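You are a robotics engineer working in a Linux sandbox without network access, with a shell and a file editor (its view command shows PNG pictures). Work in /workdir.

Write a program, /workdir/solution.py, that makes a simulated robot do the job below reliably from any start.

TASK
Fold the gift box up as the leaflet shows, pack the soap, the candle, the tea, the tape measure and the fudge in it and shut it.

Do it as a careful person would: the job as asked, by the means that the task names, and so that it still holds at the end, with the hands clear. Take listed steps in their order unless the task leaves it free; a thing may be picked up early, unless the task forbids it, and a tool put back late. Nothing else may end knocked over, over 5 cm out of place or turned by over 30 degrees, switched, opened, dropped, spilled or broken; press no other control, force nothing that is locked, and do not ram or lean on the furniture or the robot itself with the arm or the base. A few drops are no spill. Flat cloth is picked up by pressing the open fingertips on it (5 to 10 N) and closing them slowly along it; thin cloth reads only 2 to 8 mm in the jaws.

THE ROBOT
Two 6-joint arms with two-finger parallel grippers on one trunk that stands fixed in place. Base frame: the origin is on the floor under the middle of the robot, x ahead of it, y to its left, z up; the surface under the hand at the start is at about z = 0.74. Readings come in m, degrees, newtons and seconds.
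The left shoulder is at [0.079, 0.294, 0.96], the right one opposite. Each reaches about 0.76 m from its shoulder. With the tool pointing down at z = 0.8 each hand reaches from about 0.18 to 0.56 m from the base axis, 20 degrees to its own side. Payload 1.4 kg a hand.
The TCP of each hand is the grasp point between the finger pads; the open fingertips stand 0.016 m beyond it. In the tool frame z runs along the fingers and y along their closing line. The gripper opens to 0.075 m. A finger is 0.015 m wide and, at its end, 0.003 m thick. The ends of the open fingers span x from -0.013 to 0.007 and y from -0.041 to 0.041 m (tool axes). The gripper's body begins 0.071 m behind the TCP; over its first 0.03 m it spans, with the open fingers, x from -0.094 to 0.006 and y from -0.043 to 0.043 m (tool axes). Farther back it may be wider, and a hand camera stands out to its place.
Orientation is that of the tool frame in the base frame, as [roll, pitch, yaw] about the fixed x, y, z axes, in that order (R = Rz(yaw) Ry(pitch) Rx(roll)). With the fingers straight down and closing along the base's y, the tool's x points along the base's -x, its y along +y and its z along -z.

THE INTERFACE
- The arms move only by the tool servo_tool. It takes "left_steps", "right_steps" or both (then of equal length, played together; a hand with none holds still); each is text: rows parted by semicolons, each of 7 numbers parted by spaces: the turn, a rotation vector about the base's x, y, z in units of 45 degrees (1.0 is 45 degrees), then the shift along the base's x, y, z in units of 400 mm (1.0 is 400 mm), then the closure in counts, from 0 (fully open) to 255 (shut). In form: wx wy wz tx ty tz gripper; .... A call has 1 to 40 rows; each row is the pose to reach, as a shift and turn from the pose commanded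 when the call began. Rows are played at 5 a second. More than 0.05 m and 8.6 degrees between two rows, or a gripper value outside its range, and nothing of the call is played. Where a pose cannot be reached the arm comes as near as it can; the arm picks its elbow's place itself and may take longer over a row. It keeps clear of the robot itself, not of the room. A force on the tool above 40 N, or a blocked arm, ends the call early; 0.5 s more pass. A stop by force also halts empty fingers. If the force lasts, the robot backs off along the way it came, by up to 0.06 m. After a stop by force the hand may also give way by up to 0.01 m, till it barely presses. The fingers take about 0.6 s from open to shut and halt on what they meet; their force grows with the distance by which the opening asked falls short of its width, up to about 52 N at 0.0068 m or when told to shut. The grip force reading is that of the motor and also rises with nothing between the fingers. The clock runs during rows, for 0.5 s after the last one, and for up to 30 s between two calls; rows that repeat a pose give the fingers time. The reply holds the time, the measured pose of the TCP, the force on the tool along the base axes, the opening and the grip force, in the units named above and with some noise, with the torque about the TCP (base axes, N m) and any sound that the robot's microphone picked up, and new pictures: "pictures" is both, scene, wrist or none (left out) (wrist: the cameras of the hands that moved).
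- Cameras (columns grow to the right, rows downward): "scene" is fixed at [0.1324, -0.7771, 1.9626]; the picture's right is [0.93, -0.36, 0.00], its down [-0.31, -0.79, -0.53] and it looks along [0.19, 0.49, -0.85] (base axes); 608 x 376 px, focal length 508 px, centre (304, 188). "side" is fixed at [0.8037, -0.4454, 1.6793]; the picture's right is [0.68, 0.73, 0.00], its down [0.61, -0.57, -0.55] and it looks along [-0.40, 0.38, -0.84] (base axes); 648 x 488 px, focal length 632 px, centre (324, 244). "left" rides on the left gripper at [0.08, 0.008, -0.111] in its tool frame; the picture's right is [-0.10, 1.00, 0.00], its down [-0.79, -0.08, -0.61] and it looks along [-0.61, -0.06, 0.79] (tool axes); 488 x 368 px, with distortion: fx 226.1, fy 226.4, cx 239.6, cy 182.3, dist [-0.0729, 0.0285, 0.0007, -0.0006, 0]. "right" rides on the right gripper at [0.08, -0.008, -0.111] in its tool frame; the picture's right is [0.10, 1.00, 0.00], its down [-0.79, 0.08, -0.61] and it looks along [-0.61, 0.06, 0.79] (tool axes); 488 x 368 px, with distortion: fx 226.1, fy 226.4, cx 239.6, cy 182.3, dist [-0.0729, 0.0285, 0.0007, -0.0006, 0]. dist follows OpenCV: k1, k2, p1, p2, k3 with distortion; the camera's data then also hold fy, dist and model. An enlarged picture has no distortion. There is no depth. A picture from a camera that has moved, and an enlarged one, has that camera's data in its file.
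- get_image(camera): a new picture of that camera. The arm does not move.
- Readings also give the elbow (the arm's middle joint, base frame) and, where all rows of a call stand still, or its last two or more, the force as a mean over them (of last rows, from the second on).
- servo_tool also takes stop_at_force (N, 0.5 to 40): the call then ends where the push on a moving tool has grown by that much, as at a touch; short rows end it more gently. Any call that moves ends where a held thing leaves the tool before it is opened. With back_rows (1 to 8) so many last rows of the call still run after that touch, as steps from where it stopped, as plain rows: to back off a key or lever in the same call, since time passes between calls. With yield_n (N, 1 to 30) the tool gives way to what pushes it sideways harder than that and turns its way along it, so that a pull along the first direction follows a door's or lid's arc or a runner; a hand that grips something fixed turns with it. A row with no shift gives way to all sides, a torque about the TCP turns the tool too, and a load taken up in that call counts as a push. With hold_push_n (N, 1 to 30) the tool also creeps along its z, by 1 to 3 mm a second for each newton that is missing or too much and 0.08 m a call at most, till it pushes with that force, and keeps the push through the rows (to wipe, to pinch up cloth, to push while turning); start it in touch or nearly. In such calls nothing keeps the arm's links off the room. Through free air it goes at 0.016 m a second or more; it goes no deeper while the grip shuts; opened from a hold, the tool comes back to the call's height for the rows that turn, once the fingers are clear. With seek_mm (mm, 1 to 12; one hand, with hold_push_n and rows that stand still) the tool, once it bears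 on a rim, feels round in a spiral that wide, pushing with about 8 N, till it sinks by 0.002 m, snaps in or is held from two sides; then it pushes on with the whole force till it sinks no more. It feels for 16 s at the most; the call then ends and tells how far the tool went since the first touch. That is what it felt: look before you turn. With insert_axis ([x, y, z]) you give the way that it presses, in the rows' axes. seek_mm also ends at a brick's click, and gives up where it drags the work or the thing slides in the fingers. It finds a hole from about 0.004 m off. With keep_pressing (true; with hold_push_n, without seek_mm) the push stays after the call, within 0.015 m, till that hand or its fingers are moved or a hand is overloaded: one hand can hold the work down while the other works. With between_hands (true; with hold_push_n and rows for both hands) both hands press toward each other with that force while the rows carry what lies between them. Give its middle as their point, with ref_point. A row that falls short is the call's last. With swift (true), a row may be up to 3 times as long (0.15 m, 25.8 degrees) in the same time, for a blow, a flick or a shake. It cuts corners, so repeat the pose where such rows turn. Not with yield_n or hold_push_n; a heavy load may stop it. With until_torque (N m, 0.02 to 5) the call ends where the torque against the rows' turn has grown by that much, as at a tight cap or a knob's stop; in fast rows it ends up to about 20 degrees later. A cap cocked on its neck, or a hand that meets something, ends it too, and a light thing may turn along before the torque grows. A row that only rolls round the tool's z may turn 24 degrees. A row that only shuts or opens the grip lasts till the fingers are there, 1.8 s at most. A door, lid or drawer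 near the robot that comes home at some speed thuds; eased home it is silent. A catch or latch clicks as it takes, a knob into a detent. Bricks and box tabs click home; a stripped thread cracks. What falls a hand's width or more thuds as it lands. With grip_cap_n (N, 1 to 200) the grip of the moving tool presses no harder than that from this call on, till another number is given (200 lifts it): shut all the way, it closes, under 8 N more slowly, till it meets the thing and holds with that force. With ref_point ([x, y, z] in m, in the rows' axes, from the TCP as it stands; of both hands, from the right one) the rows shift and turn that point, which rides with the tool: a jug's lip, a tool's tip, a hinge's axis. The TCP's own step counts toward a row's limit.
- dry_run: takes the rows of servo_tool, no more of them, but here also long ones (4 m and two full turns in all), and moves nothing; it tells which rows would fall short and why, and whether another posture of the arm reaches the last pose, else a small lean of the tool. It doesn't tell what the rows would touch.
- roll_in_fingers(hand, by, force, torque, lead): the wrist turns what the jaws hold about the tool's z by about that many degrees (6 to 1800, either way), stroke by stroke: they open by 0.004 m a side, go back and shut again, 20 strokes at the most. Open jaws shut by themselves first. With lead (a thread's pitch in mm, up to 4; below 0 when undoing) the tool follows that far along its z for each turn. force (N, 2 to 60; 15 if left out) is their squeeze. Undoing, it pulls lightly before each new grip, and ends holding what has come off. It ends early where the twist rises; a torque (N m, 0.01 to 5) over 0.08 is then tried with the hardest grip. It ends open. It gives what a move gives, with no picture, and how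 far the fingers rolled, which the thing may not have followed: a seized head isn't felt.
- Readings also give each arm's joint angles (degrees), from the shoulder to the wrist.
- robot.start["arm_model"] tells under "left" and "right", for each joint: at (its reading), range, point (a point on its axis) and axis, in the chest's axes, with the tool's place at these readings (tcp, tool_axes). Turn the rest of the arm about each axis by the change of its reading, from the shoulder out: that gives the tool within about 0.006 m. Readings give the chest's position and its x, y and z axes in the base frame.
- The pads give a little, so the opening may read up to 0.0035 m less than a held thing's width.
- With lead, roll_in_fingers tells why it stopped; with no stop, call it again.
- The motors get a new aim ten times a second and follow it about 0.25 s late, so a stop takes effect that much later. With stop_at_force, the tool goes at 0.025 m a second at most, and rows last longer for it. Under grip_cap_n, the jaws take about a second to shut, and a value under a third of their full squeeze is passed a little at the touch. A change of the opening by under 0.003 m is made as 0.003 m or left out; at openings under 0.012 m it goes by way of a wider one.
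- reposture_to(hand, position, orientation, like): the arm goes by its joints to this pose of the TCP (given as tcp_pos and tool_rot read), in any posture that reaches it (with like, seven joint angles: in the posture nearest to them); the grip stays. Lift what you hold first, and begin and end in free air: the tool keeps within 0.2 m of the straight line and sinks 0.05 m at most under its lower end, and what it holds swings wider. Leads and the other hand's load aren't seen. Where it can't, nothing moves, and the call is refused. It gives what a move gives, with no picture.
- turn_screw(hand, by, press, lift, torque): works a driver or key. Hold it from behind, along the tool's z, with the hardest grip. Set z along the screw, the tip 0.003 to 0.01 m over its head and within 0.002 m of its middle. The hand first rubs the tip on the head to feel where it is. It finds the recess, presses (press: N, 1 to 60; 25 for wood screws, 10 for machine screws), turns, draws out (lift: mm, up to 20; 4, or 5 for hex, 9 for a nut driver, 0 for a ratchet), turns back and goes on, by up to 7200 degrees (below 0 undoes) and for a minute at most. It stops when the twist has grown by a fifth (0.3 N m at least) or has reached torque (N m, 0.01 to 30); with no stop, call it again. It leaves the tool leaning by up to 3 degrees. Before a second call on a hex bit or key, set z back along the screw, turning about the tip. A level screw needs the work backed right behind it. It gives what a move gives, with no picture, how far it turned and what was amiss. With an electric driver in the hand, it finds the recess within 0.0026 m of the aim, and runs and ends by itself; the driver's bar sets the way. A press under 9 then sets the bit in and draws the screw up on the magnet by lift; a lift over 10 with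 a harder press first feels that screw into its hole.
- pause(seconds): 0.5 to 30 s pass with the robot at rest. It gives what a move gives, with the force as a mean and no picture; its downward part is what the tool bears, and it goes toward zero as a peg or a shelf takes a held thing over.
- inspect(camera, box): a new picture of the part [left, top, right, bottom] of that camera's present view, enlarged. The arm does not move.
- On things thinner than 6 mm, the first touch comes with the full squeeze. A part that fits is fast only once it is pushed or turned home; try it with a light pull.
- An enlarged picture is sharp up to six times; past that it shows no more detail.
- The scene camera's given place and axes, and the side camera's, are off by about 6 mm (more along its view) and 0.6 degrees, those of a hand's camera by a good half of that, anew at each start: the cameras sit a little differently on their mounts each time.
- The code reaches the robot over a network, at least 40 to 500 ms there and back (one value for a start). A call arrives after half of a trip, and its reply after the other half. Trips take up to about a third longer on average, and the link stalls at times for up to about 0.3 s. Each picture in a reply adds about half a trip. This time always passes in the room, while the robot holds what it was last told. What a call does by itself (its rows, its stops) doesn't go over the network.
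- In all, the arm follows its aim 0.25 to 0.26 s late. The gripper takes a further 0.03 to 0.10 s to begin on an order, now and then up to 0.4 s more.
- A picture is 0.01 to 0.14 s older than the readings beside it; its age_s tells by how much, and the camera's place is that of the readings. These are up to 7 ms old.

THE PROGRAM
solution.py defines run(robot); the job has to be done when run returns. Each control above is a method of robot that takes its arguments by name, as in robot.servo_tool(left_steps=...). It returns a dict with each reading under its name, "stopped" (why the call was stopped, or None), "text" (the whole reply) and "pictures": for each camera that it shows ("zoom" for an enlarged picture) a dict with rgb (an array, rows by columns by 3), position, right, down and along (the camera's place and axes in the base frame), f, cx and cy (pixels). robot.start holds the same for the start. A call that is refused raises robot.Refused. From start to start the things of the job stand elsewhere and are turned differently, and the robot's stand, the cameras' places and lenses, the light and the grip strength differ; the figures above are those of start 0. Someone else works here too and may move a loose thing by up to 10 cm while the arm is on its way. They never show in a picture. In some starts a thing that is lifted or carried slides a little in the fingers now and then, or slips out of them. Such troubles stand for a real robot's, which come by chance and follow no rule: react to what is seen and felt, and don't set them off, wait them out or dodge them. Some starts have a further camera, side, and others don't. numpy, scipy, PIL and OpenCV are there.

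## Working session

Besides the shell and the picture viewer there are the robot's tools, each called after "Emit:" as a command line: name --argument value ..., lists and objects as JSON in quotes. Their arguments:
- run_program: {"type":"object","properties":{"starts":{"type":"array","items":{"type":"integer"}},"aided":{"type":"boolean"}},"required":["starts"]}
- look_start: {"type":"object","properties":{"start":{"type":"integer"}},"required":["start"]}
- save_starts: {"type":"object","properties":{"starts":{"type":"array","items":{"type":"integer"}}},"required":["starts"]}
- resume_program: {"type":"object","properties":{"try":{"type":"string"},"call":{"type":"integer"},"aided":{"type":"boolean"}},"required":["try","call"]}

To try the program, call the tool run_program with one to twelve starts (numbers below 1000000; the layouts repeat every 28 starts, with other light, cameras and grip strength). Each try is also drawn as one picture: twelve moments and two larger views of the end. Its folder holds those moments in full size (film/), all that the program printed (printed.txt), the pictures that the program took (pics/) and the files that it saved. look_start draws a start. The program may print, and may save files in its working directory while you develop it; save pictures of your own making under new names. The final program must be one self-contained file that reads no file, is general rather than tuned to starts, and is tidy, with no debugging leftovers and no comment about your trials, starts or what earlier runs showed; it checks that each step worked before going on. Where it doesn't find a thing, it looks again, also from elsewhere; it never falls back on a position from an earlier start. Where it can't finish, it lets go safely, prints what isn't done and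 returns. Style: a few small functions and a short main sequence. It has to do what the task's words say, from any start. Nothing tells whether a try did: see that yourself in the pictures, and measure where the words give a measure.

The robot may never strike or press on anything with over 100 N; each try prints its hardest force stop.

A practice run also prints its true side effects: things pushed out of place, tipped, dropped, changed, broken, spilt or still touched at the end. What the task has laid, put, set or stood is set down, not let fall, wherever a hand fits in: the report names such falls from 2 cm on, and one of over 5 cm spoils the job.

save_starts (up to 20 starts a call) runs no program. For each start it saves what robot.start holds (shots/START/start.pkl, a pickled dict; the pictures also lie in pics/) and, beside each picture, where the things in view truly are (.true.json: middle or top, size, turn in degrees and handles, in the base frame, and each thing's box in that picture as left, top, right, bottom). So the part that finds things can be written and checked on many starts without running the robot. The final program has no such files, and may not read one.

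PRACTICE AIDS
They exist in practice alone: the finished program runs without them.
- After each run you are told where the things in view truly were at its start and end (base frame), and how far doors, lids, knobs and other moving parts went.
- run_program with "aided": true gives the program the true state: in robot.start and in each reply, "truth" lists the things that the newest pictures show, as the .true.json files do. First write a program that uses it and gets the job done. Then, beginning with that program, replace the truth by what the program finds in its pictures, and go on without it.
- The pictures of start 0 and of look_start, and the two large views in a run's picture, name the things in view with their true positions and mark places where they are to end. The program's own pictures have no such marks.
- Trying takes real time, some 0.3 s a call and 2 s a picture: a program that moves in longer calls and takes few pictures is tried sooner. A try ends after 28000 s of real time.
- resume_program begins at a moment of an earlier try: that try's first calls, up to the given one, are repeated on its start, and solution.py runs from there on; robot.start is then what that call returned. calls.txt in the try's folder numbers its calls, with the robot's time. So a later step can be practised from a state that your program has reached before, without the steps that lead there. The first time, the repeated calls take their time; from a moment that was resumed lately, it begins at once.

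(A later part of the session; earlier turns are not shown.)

```bash
cd /workdir && sed -n 1001,1560p solution.py
```

```text
    job.mishaps = 0 if done or any(job.angles[name] > before[name] + 2 for name in turned) else job.mishaps + 1


def bearing(hand, p):
    d = p - SHOULDER[hand]
    return np.degrees(np.arctan2(d[..., 1], d[..., 0]))


def upright(hand, p, least=0., most=35, steady=False):
    """Fingers down on points p, leaning back toward the shoulder as far as the reach asks for; if steady, alike along a track."""
    lean = np.clip((norm((p - SHOULDER[hand])[..., :2]) - .43 + .5 * p[..., 2]) * 250, least, most)
    return pose(p) @ spin('z', bearing(hand, p)) @ spin('y', -(lean.max(0) if steady else lean)) @ DOWN


# ---------------------------------------------------------------- where to have the box for a step


class Way:
    """One way to do a step: a hand, its key poses for any box poses, the box's points that need the table under them,
    and the ways in which the other hand might hold the box meanwhile."""

    def __init__(self, hand, poses, width=.03, cost=0., rests=(BALANCE,), forces=(), holds=(), **how):
        self.hand, self.width, self.cost, self.rests, self.forces, self.holds = hand, width, cost, rests, forces, holds
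        self.poses = poses if callable(poses) else lambda B: B[..., None, :, :] @ poses
        self.__dict__.update(how)

    def score(self, job, B):
        able = np.flatnonzero(apply(B, self.rests)[..., 0].min(-1) > job.edge + .025)
        T = self.poses(B[able])
        for k in range(T.shape[1]):
            reached = leeway(job.arms[self.hand].solve(T[:, k])) > 0
            able, T = able[reached], T[reached]
        score = np.full(len(B), -99.)
        if len(able):
            keys = itertools.zip_longest(np.moveaxis(T, 1, 0), np.broadcast_to(self.width, T.shape[1]), self.forces)
            eases = [ease(job, self.hand, *key) for key in keys]
            score[able] = np.where(np.min(eases, 0) > 0, np.min(eases, 0).clip(max=20) - self.cost, -99)
        able = score > -99
        if self.holds and able.any():
            score[able] = np.minimum(score[able], np.max([self.beside(job, hold, B[able]) for hold in self.holds], 0))
        return score

    def beside(self, job, hold, B):
        """How well a hold of the other hand goes with this way."""
        score = hold.score(job, B)
        able = score > -99
        gap = between_arms(job, {way.hand: job.arms[way.hand].solve(way.poses(B[able])[:, :n]) for way, n in ((self, None), (hold, 1))}).min(-1)
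        score[able] = np.where(gap > .012, np.minimum(score[able], (gap - .012) / .002), -99)
        return score


def imagined(job, **angles):
    """The job as it will be when these creases are folded."""
    job = copy.copy(job)
    job.angles = {**job.angles, **angles}
    return job


def best(job, ways):
    if not ways:
        raise Trouble('no way to do the next step')
    scores = [way.score(job, job.box[None])[0] for way in ways]
    return ways[np.argmax(scores + RANDOM.uniform(0, 2 * job.mishaps, len(ways)) * np.greater(scores, 2))], max(scores)


def on_the_way(A, B, n=8, part=1):
    """Box poses from A to each of B, turning about the box's balance point."""
    t = np.linspace(0, part, n + 1)
    a, b = apply(A, BALANCE), apply(B, BALANCE)[..., None, :]
    p = a + t[:, None] * (b - a)
    return planar(p[..., 0], p[..., 1], heading(A) + t * wrap(heading(B) - heading(A))[..., None]) @ shift(y=-BALANCE[1])


def lies_well(job, B):
    P = apply(B, rim(job.angles, .06))
    return ((apply(B, BALANCE)[..., 0] > job.edge + .045) & (off_leaflet(job, P).min(-1) > .03)
            & (off_things(job, P * (1, 1, 0)).min(-1) > .015) & (P[..., 0].min(-1) > .08) & (P[..., 1].min(-1) > job.ends[0]) & (P[..., 1].max(-1) < job.ends[1]))


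def secure(job, B):
    """How safely the box rests on the table, as a score."""
    return (apply(B, BALANCE)[..., 0] - job.edge - .04) / .005


def in_both_hands_reach(job, B):
    base, lid = apply(B, (0, 0, 0)), apply(B, (0, .227, 0))
    return (norm((base - SHOULDER[job.front])[..., :2]) < .61) & (norm((lid - SHOULDER[OTHER[job.front]])[..., :2]) < .63) & (lid[..., 0] > job.edge + .01)


def find_spot(job, steps):
    """The box pose near the present one that suits all these steps best, as do the poses round it, and how well."""
    x, y, turn = np.meshgrid(job.edge + np.arange(.048, .33, .018), np.arange(-.3, .31, .025), job.square + np.arange(-80, 81, 8))
    B = planar(x.ravel(), y.ravel(), turn.ravel()) @ shift(y=-BALANCE[1])
    grips = wall_grips(job)
    score = np.where(True if grips else in_both_hands_reach(job, B), np.full(len(B), 12.), -99)
    score[score > 0] -= 99 * ~lies_well(job, B[score > 0])
    for ways in steps + [grips] * bool(grips):
        top = np.full(len(B), -99.)
        for way in sorted(ways, key=lambda way: way.cost):
            left = (score > 0) & (top < np.minimum(score, 20 - way.cost))
            top[left] = np.maximum(top[left], way.score(job, B[left]))
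        score = np.minimum(score, top)
    around = minimum_filter(score.clip(-3).reshape(x.shape), footprint=generate_binary_structure(3, 1)).ravel()
    score = np.where(score > 0, np.minimum((score + around) / 2, secure(job, B)), -99)
    far = norm(apply(B, BALANCE) - apply(job.box, BALANCE)) + abs(wrap(heading(B) - heading(job.box))) * .003
    top = np.argsort(20 * far - score)[:200]
    k = top[np.argmax((score - 20 * far)[top] - 50 * ~lies_well(job, on_the_way(job.box, B[top])[:, 3:]).all(-1))]
    return B[k], score[k]


# ---------------------------------------------------------------- looking


def picture(job, camera, about=None):
    """A new view from a camera; of the scene camera, enlarged round these points if any are given."""
    if about is None:
        shot = job.listen(job.robot.get_image(camera=camera))['pictures'][camera]
    else:
        uv = job.scene.project(job.sight.camera(job.scene), about)
        corners = np.clip([uv.min(0) - 12, uv.max(0) + 12], 0, job.scene.size).ravel()
        shot = job.listen(job.robot.inspect(camera=camera, box=[int(v) for v in corners]))['pictures']['zoom']
    if camera not in job.gains:
        job.gains[camera] = white_balance(shot['rgb'])
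    view = View(camera, shot, job.gains[camera])
    if camera in SIDE:
        view.q = ik(camera, view.given @ inv(job.sight.mounts[camera])) + job.arms[camera].bent() - job.arms[camera].q
    return view


def swing_arms(job, swings):
    """Swing both arms, tucked up high, to these angles of their first joints."""
    job.play_together({hand: [(T, WIDE, FREE) for T in arm.place(np.linspace(arm.solve(arm.goal), np.r_[swings[hand], np.radians([0, -8, -6, 0, 0])], 7))]
                       for hand, arm in job.arms.items()})


def calibrate(job, view):
    """Learn from a view of the flat blank how the arm and the camera are off. If the blank has been moved, it is sought anew."""
    sight = job.sight
    before = sight.x.copy(), sight.P.copy()
    for lost in (False, True):
        if lost:
            sight.x[BOX] = search_box(sight, [view], (.15, .15, 40))[0]
            sight.loosen(BOX, (.02, .02, 3))
        fits, belied = sight.absorb(view).sum(1)
        if belied <= .15 * fits:
            break
        sight.x, sight.P = before[0].copy(), before[1].copy()
    job.box = planar(*sight.x[BOX])
    for hand, arm in job.arms.items():
        arm.correct(stand_pose(sight.x), sight.x[OFFSET[hand]].copy())


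def viewpoints(job, hand, view, count=6):
    """Hand poses, as unlike each other as can be, from which the camera sees much of the blank's edge."""
    arm, n = job.arms[hand], 3000
    p = apply(job.box, BALANCE) + RANDOM.uniform((-.3, -.35, .085), (.1, .35, .17), (n, 3))
    T = upright(hand, p) @ spin('x', RANDOM.uniform(-30, 30, n)) @ spin('y', RANDOM.uniform(-25, 25, n)) @ spin('z', RANDOM.uniform(-100, 100, n))
    T = T[ease(job, hand, T, WIDE) > 9]
    uv = view.project(T @ inv(TIP) @ job.sight.mounts[hand], apply(job.box, rim(job.angles))[panel_at(rim(job.angles) * 1.04) < 0])
    shown = ((uv > 10) & (uv < (478, 165))).all(-1).sum(-1)
    T = T[shown >= .55 * shown.max()]
    q, chosen = arm.solve(T), [0]
    for _ in range(count):
        chosen.append(norm((q[:, None] - q[chosen]) * (1.5, 2, 2, 1.5, 1.5, 1)).min(1).argmax())
    chosen, here = chosen[1:], arm.q
    while chosen:
        k = chosen.pop(abs(q[chosen] - here).max(1).argmin())
        here = q[k]
        yield T[k]


def look_round(job, aside=0):
    """Views of the whole table: from both hands, high up, and from the scene camera with the arms out of its way."""
    views = []
    for degrees in (5, -32, 45):
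        swing_arms(job, {hand: np.radians(side * (degrees + aside)) for hand, side in SIDE.items()})
        views += [picture(job, hand) for hand in SIDE]
    swing_arms(job, job.aside)
    job.scene = picture(job, 'scene')
    return [job.scene] + views


def search_table(job, name, views=()):
    """Find a thing anywhere on the table: in these views, else in new ones, from other places each time."""
    for aside in (0, 12, 24):
        for hand in SIDE:
            rest(job, hand)
        T, fit = search_thing(job, views or look_round(job, aside), name, job.edge + np.arange(-.02, .65, .004), np.arange(*job.ends, .004))
        if fit > .4:
            return T
        views = ()
    raise Trouble('the %s is nowhere to be seen' % name)


def survey(job):
    """Find the blank, the table, the leaflet and the things, and calibrate both arms on the blank."""
    sight, views = job.sight, look_round(job, 10 * job.mishaps)
    sight.x[BOX] = find_blank(sight, views[:5])
    for view in views[:5]:
        calibrate(job, view)
    for hand in SIDE:
        job.edge, job.ends = find_table(sight, views[1:])
        job.leaflet, _ = find_leaflet(sight, views[1:5], job.edge)
        own = [view for view in views if view.camera == hand]
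        for T in viewpoints(job, hand, own[0]):
            with contextlib.suppress(Trouble):
                travel(job, hand, T)
            own.append(picture(job, hand))
            calibrate(job, own[-1])
        sight.absorb_tips(own)
        rest(job, hand)
    calibrate(job, picture(job, 'scene', apply(job.box, rim(job.angles))))
    sight.x[WOBBLE] = 0
    job.things = {name: search_table(job, name, views) for name in THINGS}
    job.square = 180 if abs(heading(job.box)) > 90 else 0
    job.front = 'left' if job.square else 'right'


def look_at_box(job, hand, turned=(), slid=.008):
    """See where the box is and how it is folded, after a move that was to turn these panels and may have slid it so far.
    If it does not look as it should, the arms go out of the way; if that does not help, it is sought farther round."""
    sight, found, close = job.sight, [], picture(job, hand)
    for far in (slid, slid, .07):
        about = apply(job.box, rim(job.angles)) + np.multiply([[(-1, -1, 0)], [(-1, 1, 0)], [(1, -1, 0)], [(1, 1, 0)]], far)
        views = [picture(job, 'scene', about.reshape(-1, 3)), close if far == slid else picture(job, hand)]
        sight.expect(job.box, job.angles, min(far, .02))
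        if far > .01:
            sight.x[BOX] = search_box(sight, views[:1], (2 * far, 2 * far, 10 + 400 * far))[0]
        fits, belied = sight.follow(views, turned)
        found.append((fits - 3 * belied, sight.x[BOX].tolist(), sight.x[ANGLES].tolist()))
        job.seen = belied < .2 * fits and fits > 60
        if job.seen and (len(found) > 1 or abs(sight.x - sight.expected)[ANGLES].max() < 10):
            break
        for own in SIDE:
            rest(job, own)
    sight.x[WOBBLE] = 0
    _, place, angles = max(found)
    job.box = planar(*place)
    job.angles.update(zip(NAMES, angles), WT=angles[NAMES.index('IW')])


def look_for(job, name, hand):
    """See where a thing is now. True if the hand could stay where it is, False if the thing had to be sought from all round."""
    before, near = job.things[name], np.arange(-.14, .14, .004)
    views = [picture(job, hand)]
    if job.arms[hand].goal[2, 2] > -.9:
        views.append(picture(job, 'scene', apply(before, THINGS[name].outline(.11))))
    T, fit = search_thing(job, views, name, before[0, 3] + near, before[1, 3] + near)
    if fit < .55:
        T = search_table(job, name)
    job.things[name] = planar(*T[:2, 3], heading(before) + wrap(heading(T) - heading(before), THINGS[name].alike) * (THINGS[name].alike > 15))
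    return fit >= .55


# ---------------------------------------------------------------- sliding the box about

SLACK = .012
PRESS_POINTS = ([('base', x, y) for x in (-.04, 0, .04) for y in (-.045, 0, .045)]
                + [('LID', x, y) for x in (-.04, 0, .04) for y in (.03, .085, .13)]
                + [(name, x, .025) for name in ('FW', 'IW', 'LF') for x in (-.045, .045)])


def press_points(job):
    """Points of the box that lie flat on the table, in its frame."""
    frames = folded(job.angles)
    P = np.array([apply(frames[name], (x, y, CARD / 2)) for name, x, y in PRESS_POINTS if frames[name][2, 2] > .998])
    return P[off_things(job, apply(job.box, P)) > .01]


def plan_drag(job, path):
    """A point for each hand to press on, and how many poses of the path they can lead the box through."""
    points = press_points(job)
    P = apply(path, points)
    raised = rim(job.angles)
    raised = raised[raised[:, 2] > .012]
    able, q = {}, {}
    for hand, arm in job.arms.items():
        T = upright(hand, P, most=40, steady=True)
        q[hand] = arm.solve(T)
        able[hand] = np.minimum(ease(job, hand, T, 0, 15), ease(job, hand, shift(z=.06) @ T, 0)) - 99 * (P[..., 0] < job.edge + .02)
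        if len(raised):
            able[hand] -= 99 * np.array([[clear_of_box(tip, 0, apply(B, raised)) < .008 for tip in tips] for B, tips in zip(path, T)])
    gap = between_arms(job, {'left': q['left'][:, :, None], 'right': q['right'][:, None]})
    score = np.minimum(np.minimum(able['left'][:, :, None], able['right'][:, None]), (gap - .03) / .003)
    span = norm(points[:, None] - points)
    score = np.minimum.accumulate(score - 99 * (span < .15))
    n = (score > 1).sum(0)
    i, j = np.unravel_index(np.argmax(10 * n + .5 * np.where(score > 1, score, 10).min(0).clip(0, 10) + 12 * span.clip(0, .3)
                                      + RANDOM.uniform(0, 3 * job.mishaps, n.shape)), n.shape)
    return {'left': points[i], 'right': points[j]}, n[i, j]


def drag(job, tracks, force):
    """Press shut fingertips on something flat and lead them along their tracks: they grip it better than the table does."""
    poses = {hand: upright(hand, P, most=40, steady=True) for hand, P in tracks.items()}
    for hand in sorted(poses, key=lambda hand: apart(job.arms[hand].goal, poses[hand][0])[0]):
        travel(job, hand, shift(z=.07) @ poses[hand][0], 0)
        job.move(hand, shift(z=.008) @ poses[hand][0], step=.02)
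    paths = {}
    for hand, T in poses.items():
        way = np.gradient(tracks[hand], axis=0)
        pulls = np.c_[.47 * force * way / (norm(way)[:, None] + .0005), 0 * way]
        paths[hand] = ([(T[0], 0, push) for push in [FREE] + job.arms[hand].pressing(T[0], down(force))]
                       + [(P, 0, down(force) + pull) for P, pull in zip(T, pulls)] + [(T[-1], 0, down(force) + pulls[-1])] * 2
                       + [(T[-1], 0, down(force) * part) for part in (1, .6, .3, 0)]
                       + [(shift(z=z) @ T[-1], 0, FREE) for z in (.01, .03, .05, .07)])
    job.play_together(paths)


def wall_grips(job):
    """The ways to hold the box by a wall that stands."""
    ways, frames = [], folded(job.angles)
    for name in ('RS', 'LS', 'FW'):
        if job.angles[name] > 60 and (name != 'FW' or tilt(job, 'IW') > 170):
            card = rim(job.angles, .01, without=[name, 'WT', 'IW'])
            for along, yaw, slant in itertools.product((-.05, 0, .05), (0, 180), (-15, 0, 15, 30)):
                T = frames[name] @ shift(along, .029, .0035 * (name == 'FW')) @ spin('x', 90) @ spin('z', yaw) @ spin('y', slant)
                if clear_of_box(T, .04, card) > .005:
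                    ways += [Way(hand, np.array([T, shift(z=.05) @ T]), .04, abs(slant) * .05) for hand in SIDE]
    return ways


def lead_by_wall(job, way, spot):
    hand = way.hand
    T = way.poses(on_the_way(job.box, spot, 3 + int((apart(job.box, spot) / (.015, .05)).max())))
    rest(job, OTHER[hand])
    travel(job, hand, T[0, 1], way.width, height=.075)
    job.move(hand, T[0, 0], step=.015)
    job.play(hand, [(T[0, 0], 0, FREE)] * 5 + [(P, 0, FREE) for P in T[:, 0]] + [(T[-1, 0], 0, FREE)] * 2, grip_cap_n=200)
    job.box = spot
    back_off(job, hand, .03)


def slide_box(job, spot):
    """Slide the box toward the spot as far as one hold goes: by a wall if one stands, else pressed down by both hands."""
    path = on_the_way(job.box, spot, 10)
    scores = {way: np.minimum.accumulate(way.score(job, path)) for way in wall_grips(job)}
    way = max(scores, key=lambda way: (scores[way] > 1).sum() + .1 * scores[way].clip(0, 9).mean(), default=None)
    if way and (n := (scores[way] > 1).sum()) > 2:
        with attempt(job, way.hand, slid=.012):
            lead_by_wall(job, way, path[n - 1])
        return
    points, n = plan_drag(job, path)
    if n < 2:
        raise Trouble('no hold to slide the box by')
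    for hand in SIDE:
        rest(job, hand)
    far = max(norm(apply(path[n - 1], p) - apply(path[0], p)) for p in points.values())
    path = on_the_way(job.box, path[n - 1], 3 + int(far / .008), 1 + SLACK / (far + .003))
    tracks = {hand: apply(path, p) for hand, p in points.items()}
    with attempt(job, 'left', slid=.02):
        try:
            drag(job, tracks, (16, 12, 9)[job.mishaps % 3])
        finally:
            job.box = path[np.argmin(sum(norm((P - job.arms[hand].tip()[:3, 3])[:, :2]) for hand, P in tracks.items()))]


def arrange(job, steps, later=list):
    """Have the box where these steps can be done, if possible the later ones too, and return the way for each."""
    spot = None
    for _ in range(10):
        ways, scores = zip(*(best(job, ways) for ways in steps()))
        here = min(*scores, secure(job, job.box))
        if here > (4 + 3 * min(job.mishaps, 2) if spot is None else 2):
            return ways
        if spot is None:
            spot, score = find_spot(job, steps() + later())
            if score < 4:
                spot, score = max((spot, score + 3), find_spot(job, steps()), key=lambda found: found[1])
            if score < here + 2 and here > 0:
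                return ways
            if score < 0:
                break
        slide_box(job, spot)
    raise Trouble('found no place for the box that suits the next step')


# ---------------------------------------------------------------- folding a panel up between the fingers

BEND = {'RS': 162, 'LS': 162, 'IW': 45, 'RLW': 167, 'LLW': 167, 'LF': 124}
STANDS = {'RS': 85, 'LS': 85, 'IW': 4.5, 'RLW': 87, 'LLW': 87, 'LF': 52}


def unit(degrees):
    return np.array([0, np.cos(np.radians(degrees)), np.sin(np.radians(degrees))])


def tilt(job, name):
    return job.angles[name] + job.angles['WT'] * (name == 'IW')


def tilted(name, angle):
    """The angles of the creases that bend when a panel is tilted so far; the inner wall has two."""
    return {'WT': angle / 2, 'IW': angle / 2} if name == 'IW' else {name: angle}


class Straddle:
    """The hand astride a crease, closing across it. Points are in the crease's frame, with y outward and z up."""

    def __init__(self, job, name, along, flip, slant):
        self.name = name
        self.crease = folded({**job.angles, **tilted(name, 0)})[next(iter(tilted(name, 0)))] @ shift(along)
        self.turn = spin('z', 90 - 90 * flip) @ spin('y', -slant)

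    def edge(self, angle):
        """The lower corner of the panel's free edge."""
        return (self.name == 'IW') * WIDTH['WT'] * unit(angle / 2) + WIDTH[self.name] * unit(angle) + CARD / 2 * unit(angle - 90)

    def jaws(self, B, inner, lean, opening, *forces):
        """Pose, opening and push, given the inner fingertip's place and the lean toward the inside."""
        H = B @ self.crease
        T = H @ pose(inner + opening / 2 * unit(lean) + (0, 0, .003 * max(0, unit(lean)[2]))) @ spin('x', 180 + lean) @ self.turn
        return T, opening, FREE + wrench(T, *((apply(H, p), H[:3, :3] @ f) for p, f in forces))


class Stroke(Straddle):
    """One fingertip holds the card down inside a crease, while the other finger brings the panel up and over.

    The panel's edge cannot slide on the pad until it stands steeply to the closing line, so at first the
    hand rolls with it. A flat panel thus rises only a little; the next stroke gets farther round it."""

    def __init__(self, job, name, along, flip, slant, most):
        super().__init__(job, name, along, flip, slant)
        self.start, self.force = tilt(job, name), 23
        self.flat = self.edge(self.start)[2] < .0045
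        free = WIDE - self.edge(self.start)[1]
        self.most = min(most, 30 if self.flat else 90)
        self.plan(max(.012, free / 2 - .002) if self.flat else np.clip(free - .008, .012, WIDTH[name] + .008))
        self.squeeze = 18 if self.flat else 14 if self.steps[-1][0] < 135 else 20

    def plan(self, inside):
        """The panel's angles and the hand's leans, with the inner fingertip so far inside the crease."""
        self.inner, self.steps, most, width = np.array([0, -inside, CARD / 2]), [], self.most, WIDTH[self.name]
        grip = 0 if self.flat else (self.edge(self.start) - self.inner)[2]
        for angle in np.arange(self.start, BEND[self.name] + 1.75, 3.5):
            span, over = self.edge(angle) - self.inner, .8 * width * unit(angle) + CARD / 2 * unit(angle - 90) - self.inner
            rolling = np.degrees(np.arctan2(span[2], span[1]) - np.arcsin(min(1, grip / norm(span))))
            if (rolling > most + 1 and angle - most < 58) or (angle - 90 > most and (inside * unit(most)[2] < .019 or inside < width * unit(180 - angle)[1] + .005)):
                break
            lean = min(most, max(rolling, angle - 85))
            self.steps.append((angle, lean if angle < 130 else min(lean, np.degrees(np.arctan2(over[2], over[1])))))

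    def touch(self, angle, lean):
        """Where the outer finger meets the panel."""
        beyond = (self.edge(angle) - self.inner) @ unit(lean + 90) / (unit(angle) @ unit(lean + 90))
        return self.edge(angle) - unit(angle) * (beyond if angle - 90 > lean else 0)

    def row(self, B, angle, lean, opening=None, part=1):
        outer, bend = self.touch(angle, lean), min(1, (angle - self.start) / 12)
        lift = CREASE / norm(outer) * bend * unit(angle + 90)
        return self.jaws(B, self.inner, lean, opening or (outer - self.inner) @ unit(lean), (outer, lift), (self.inner, (0, -4 * bend, -part * self.force) - lift))


def strokes(job, name):
    ways, card = [], rim(job.angles, .01, without=[name, 'IW', 'WT'])
    span = {'RS': .045, 'LS': .045, 'IW': 0}.get(name, .03)
    for along, flip, slant, most in itertools.product({-span, 0, span}, (1, -1), (-24, -12, 0, 12, 24), (38, 30)):
        stroke = Stroke(job, name, along, flip, slant, most)
        steepest = max(stroke.steps, key=lambda step: step[::-1])
        first, last = (stroke.row(np.eye(4), *step, WIDE)[0] for step in (stroke.steps[0], steepest))
        keys = np.array([first, stroke.row(np.eye(4), *steepest)[0], shift(z=.06) @ first, last @ shift(z=-.04)])
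        gap = min(clear_of_box(T, width, card) for T, width in zip(keys, (WIDE, .03, WIDE, WIDE)))
        if gap > 0:
            cost = abs(along) * 30 + (slant / 12) ** 2 + (38 - most) * .5 + 500 * max(0, .006 - gap)
            rests = apply(stroke.crease, [stroke.inner, stroke.edge(0) * stroke.flat])
            ways += [Way(hand, keys, (.07, .035, .07, .07), cost, rests, [21, 15], stroke=stroke) for hand in SIDE]
    return ways


def close_on_edge(job, hand, stroke):
    """Come down astride the crease and close on the panel's edge. A low panel stops the jaws, which tells where the inner finger stands."""
    first, low = stroke.steps[0], stroke.start < 27
    T, _, push = stroke.row(job.box, first[0], -1 * stroke.flat, WIDE)
    travel(job, hand, shift(z=.07) @ T, WIDE, height=.06)
    job.settle(hand, .004)
    job.move(hand, shift(z=.009) @ T, step=.012)
    job.settle(hand)
    job.plant(hand, T, push)
    eased = 1 - np.clip(job.force(hand)[2] - stroke.force - 3, 0, 5) / stroke.force
    stroke.force *= eased
    span, push = stroke.row(job.box, *first)[1], push * eased
    rows = [(T, width, push) if stroke.flat else stroke.row(job.box, *first, width) for width in np.linspace(WIDE, span, 5)]
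    rows += [(rows[-1][0], span - (.014 if stroke.flat else .008 if low else .006), rows[-1][2])] * (5 if low else 2)
    job.play(hand, rows, grip_cap_n=stroke.squeeze - 4 * (low and not stroke.flat))
    if stroke.flat and job.opening(hand) < span - .011:
        raise Trouble('the finger missed the edge')
    if low and not stroke.flat:
        stroke.plan(max(.01, job.opening(hand) + .001 - span - stroke.inner[1]))


def make_stroke(job, hand, stroke):
    rest(job, OTHER[hand])
    close_on_edge(job, hand, stroke)
    rows, tight = [stroke.row(job.box, *step) for step in stroke.steps], .014 if stroke.flat else .003
    job.angles.update(tilted(stroke.name, .6 * (stroke.steps[-1][0] - (24 if stroke.name == 'IW' else 12))))
    with contextlib.suppress(Slipped):
        job.play(hand, [(T, width - tight, push) for T, width, push in rows[1:] + rows[-1:] * 4], grip_cap_n=stroke.squeeze)
    steepest = max(stroke.steps, key=lambda step: step[::-1])
    opening = np.r_[np.arange(stroke.row(job.box, *steepest)[1], WIDE, .004), WIDE]
    job.play(hand, rows[:stroke.steps.index(steepest):-2] + [stroke.row(job.box, *steepest, width, .87) for width in opening])
    back_off(job, hand, WIDE, .04)


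def fold_panel(job, name):
    whole, stops = 0, job.stops
    for _ in range(18):
        if tilt(job, name) > STANDS[name] * (.95 if whole > 1 else 1):
            return
        way, = arrange(job, lambda: [strokes(job, name)], lambda: [strokes(imagined(job, **{name: 45}), name)] * (name != 'IW'))
        way.stroke.force -= 2 * min(2, job.stops - stops)
        with attempt(job, way.hand, [name]):
            make_stroke(job, way.hand, way.stroke)
            whole += way.stroke.steps[-1][0] > BEND[name] - 4
    raise Trouble('the panel %s does not stay up' % name)


def fold_up(job, *names):
    """Fold these panels up, the handiest first."""
    names = list(names)
    while names:
        names.sort(key=lambda name: best(job, strokes(job, name))[1])
        fold_panel(job, names.pop())


# ---------------------------------------------------------------- ears and front wall: one hand works, one holds the box down


WALL = -.088
BEND.update(RFE=161, LFE=161, RBE=164, LBE=164)
STANDS.update(RFE=84, LFE=84, RBE=86, LBE=86)


def pins(hand, places):
    def way(x, y):
        poses = lambda B: upright(hand, apply(B, [(x, y, CARD), (x, y, .07)]), 4, 14)
        return Way(hand, poses, .06, abs(x) * 40, [(x, y, 0)], [14])
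    return [way(x, y) for x, y in places]


def pin(job, work, poses, force):
    """Hold the box down with the other hand's fingertips, as far from the working hand as need be."""
    def worth(way):
        T = way.poses(job.box)[0]
        gap = min(clear_of_box(T, way.width, apply(poses, hand_points(.05)).reshape(-1, 3)), clear_of_box(poses, .05, apply(T, hand_points(way.width))))
        return min(work.beside(job, way, job.box[None])[0], 12) - 400 * max(0, .05 - gap), gap
    way = max(work.holds, key=worth)
    T, above = way.poses(job.box)
    rest(job, work.hand)
    travel(job, way.hand, above, way.width)
    job.move(way.hand, shift(z=.01) @ T, step=.02)
    job.press(way.hand, T, down(force))


def ear_hold(job, name, flip, angles):
    """Poses that hold an ear by its faces from above, its side wall upright. A hand that bulges toward the crease keeps farther off."""
    E = np.array([folded({**job.angles, PANELS[name][0]: 90, name: angle})[name] for angle in angles])
    along, height, slant = (.044, .025, 0) if flip > 0 else (.05, .029, -12)
    return planar(*apply(E, (0, along, 0))[:, :2].T, np.degrees(np.arctan2(flip * E[:, 1, 1], flip * E[:, 0, 1]))) @ shift(z=height) @ spin('y', slant) @ DOWN
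```

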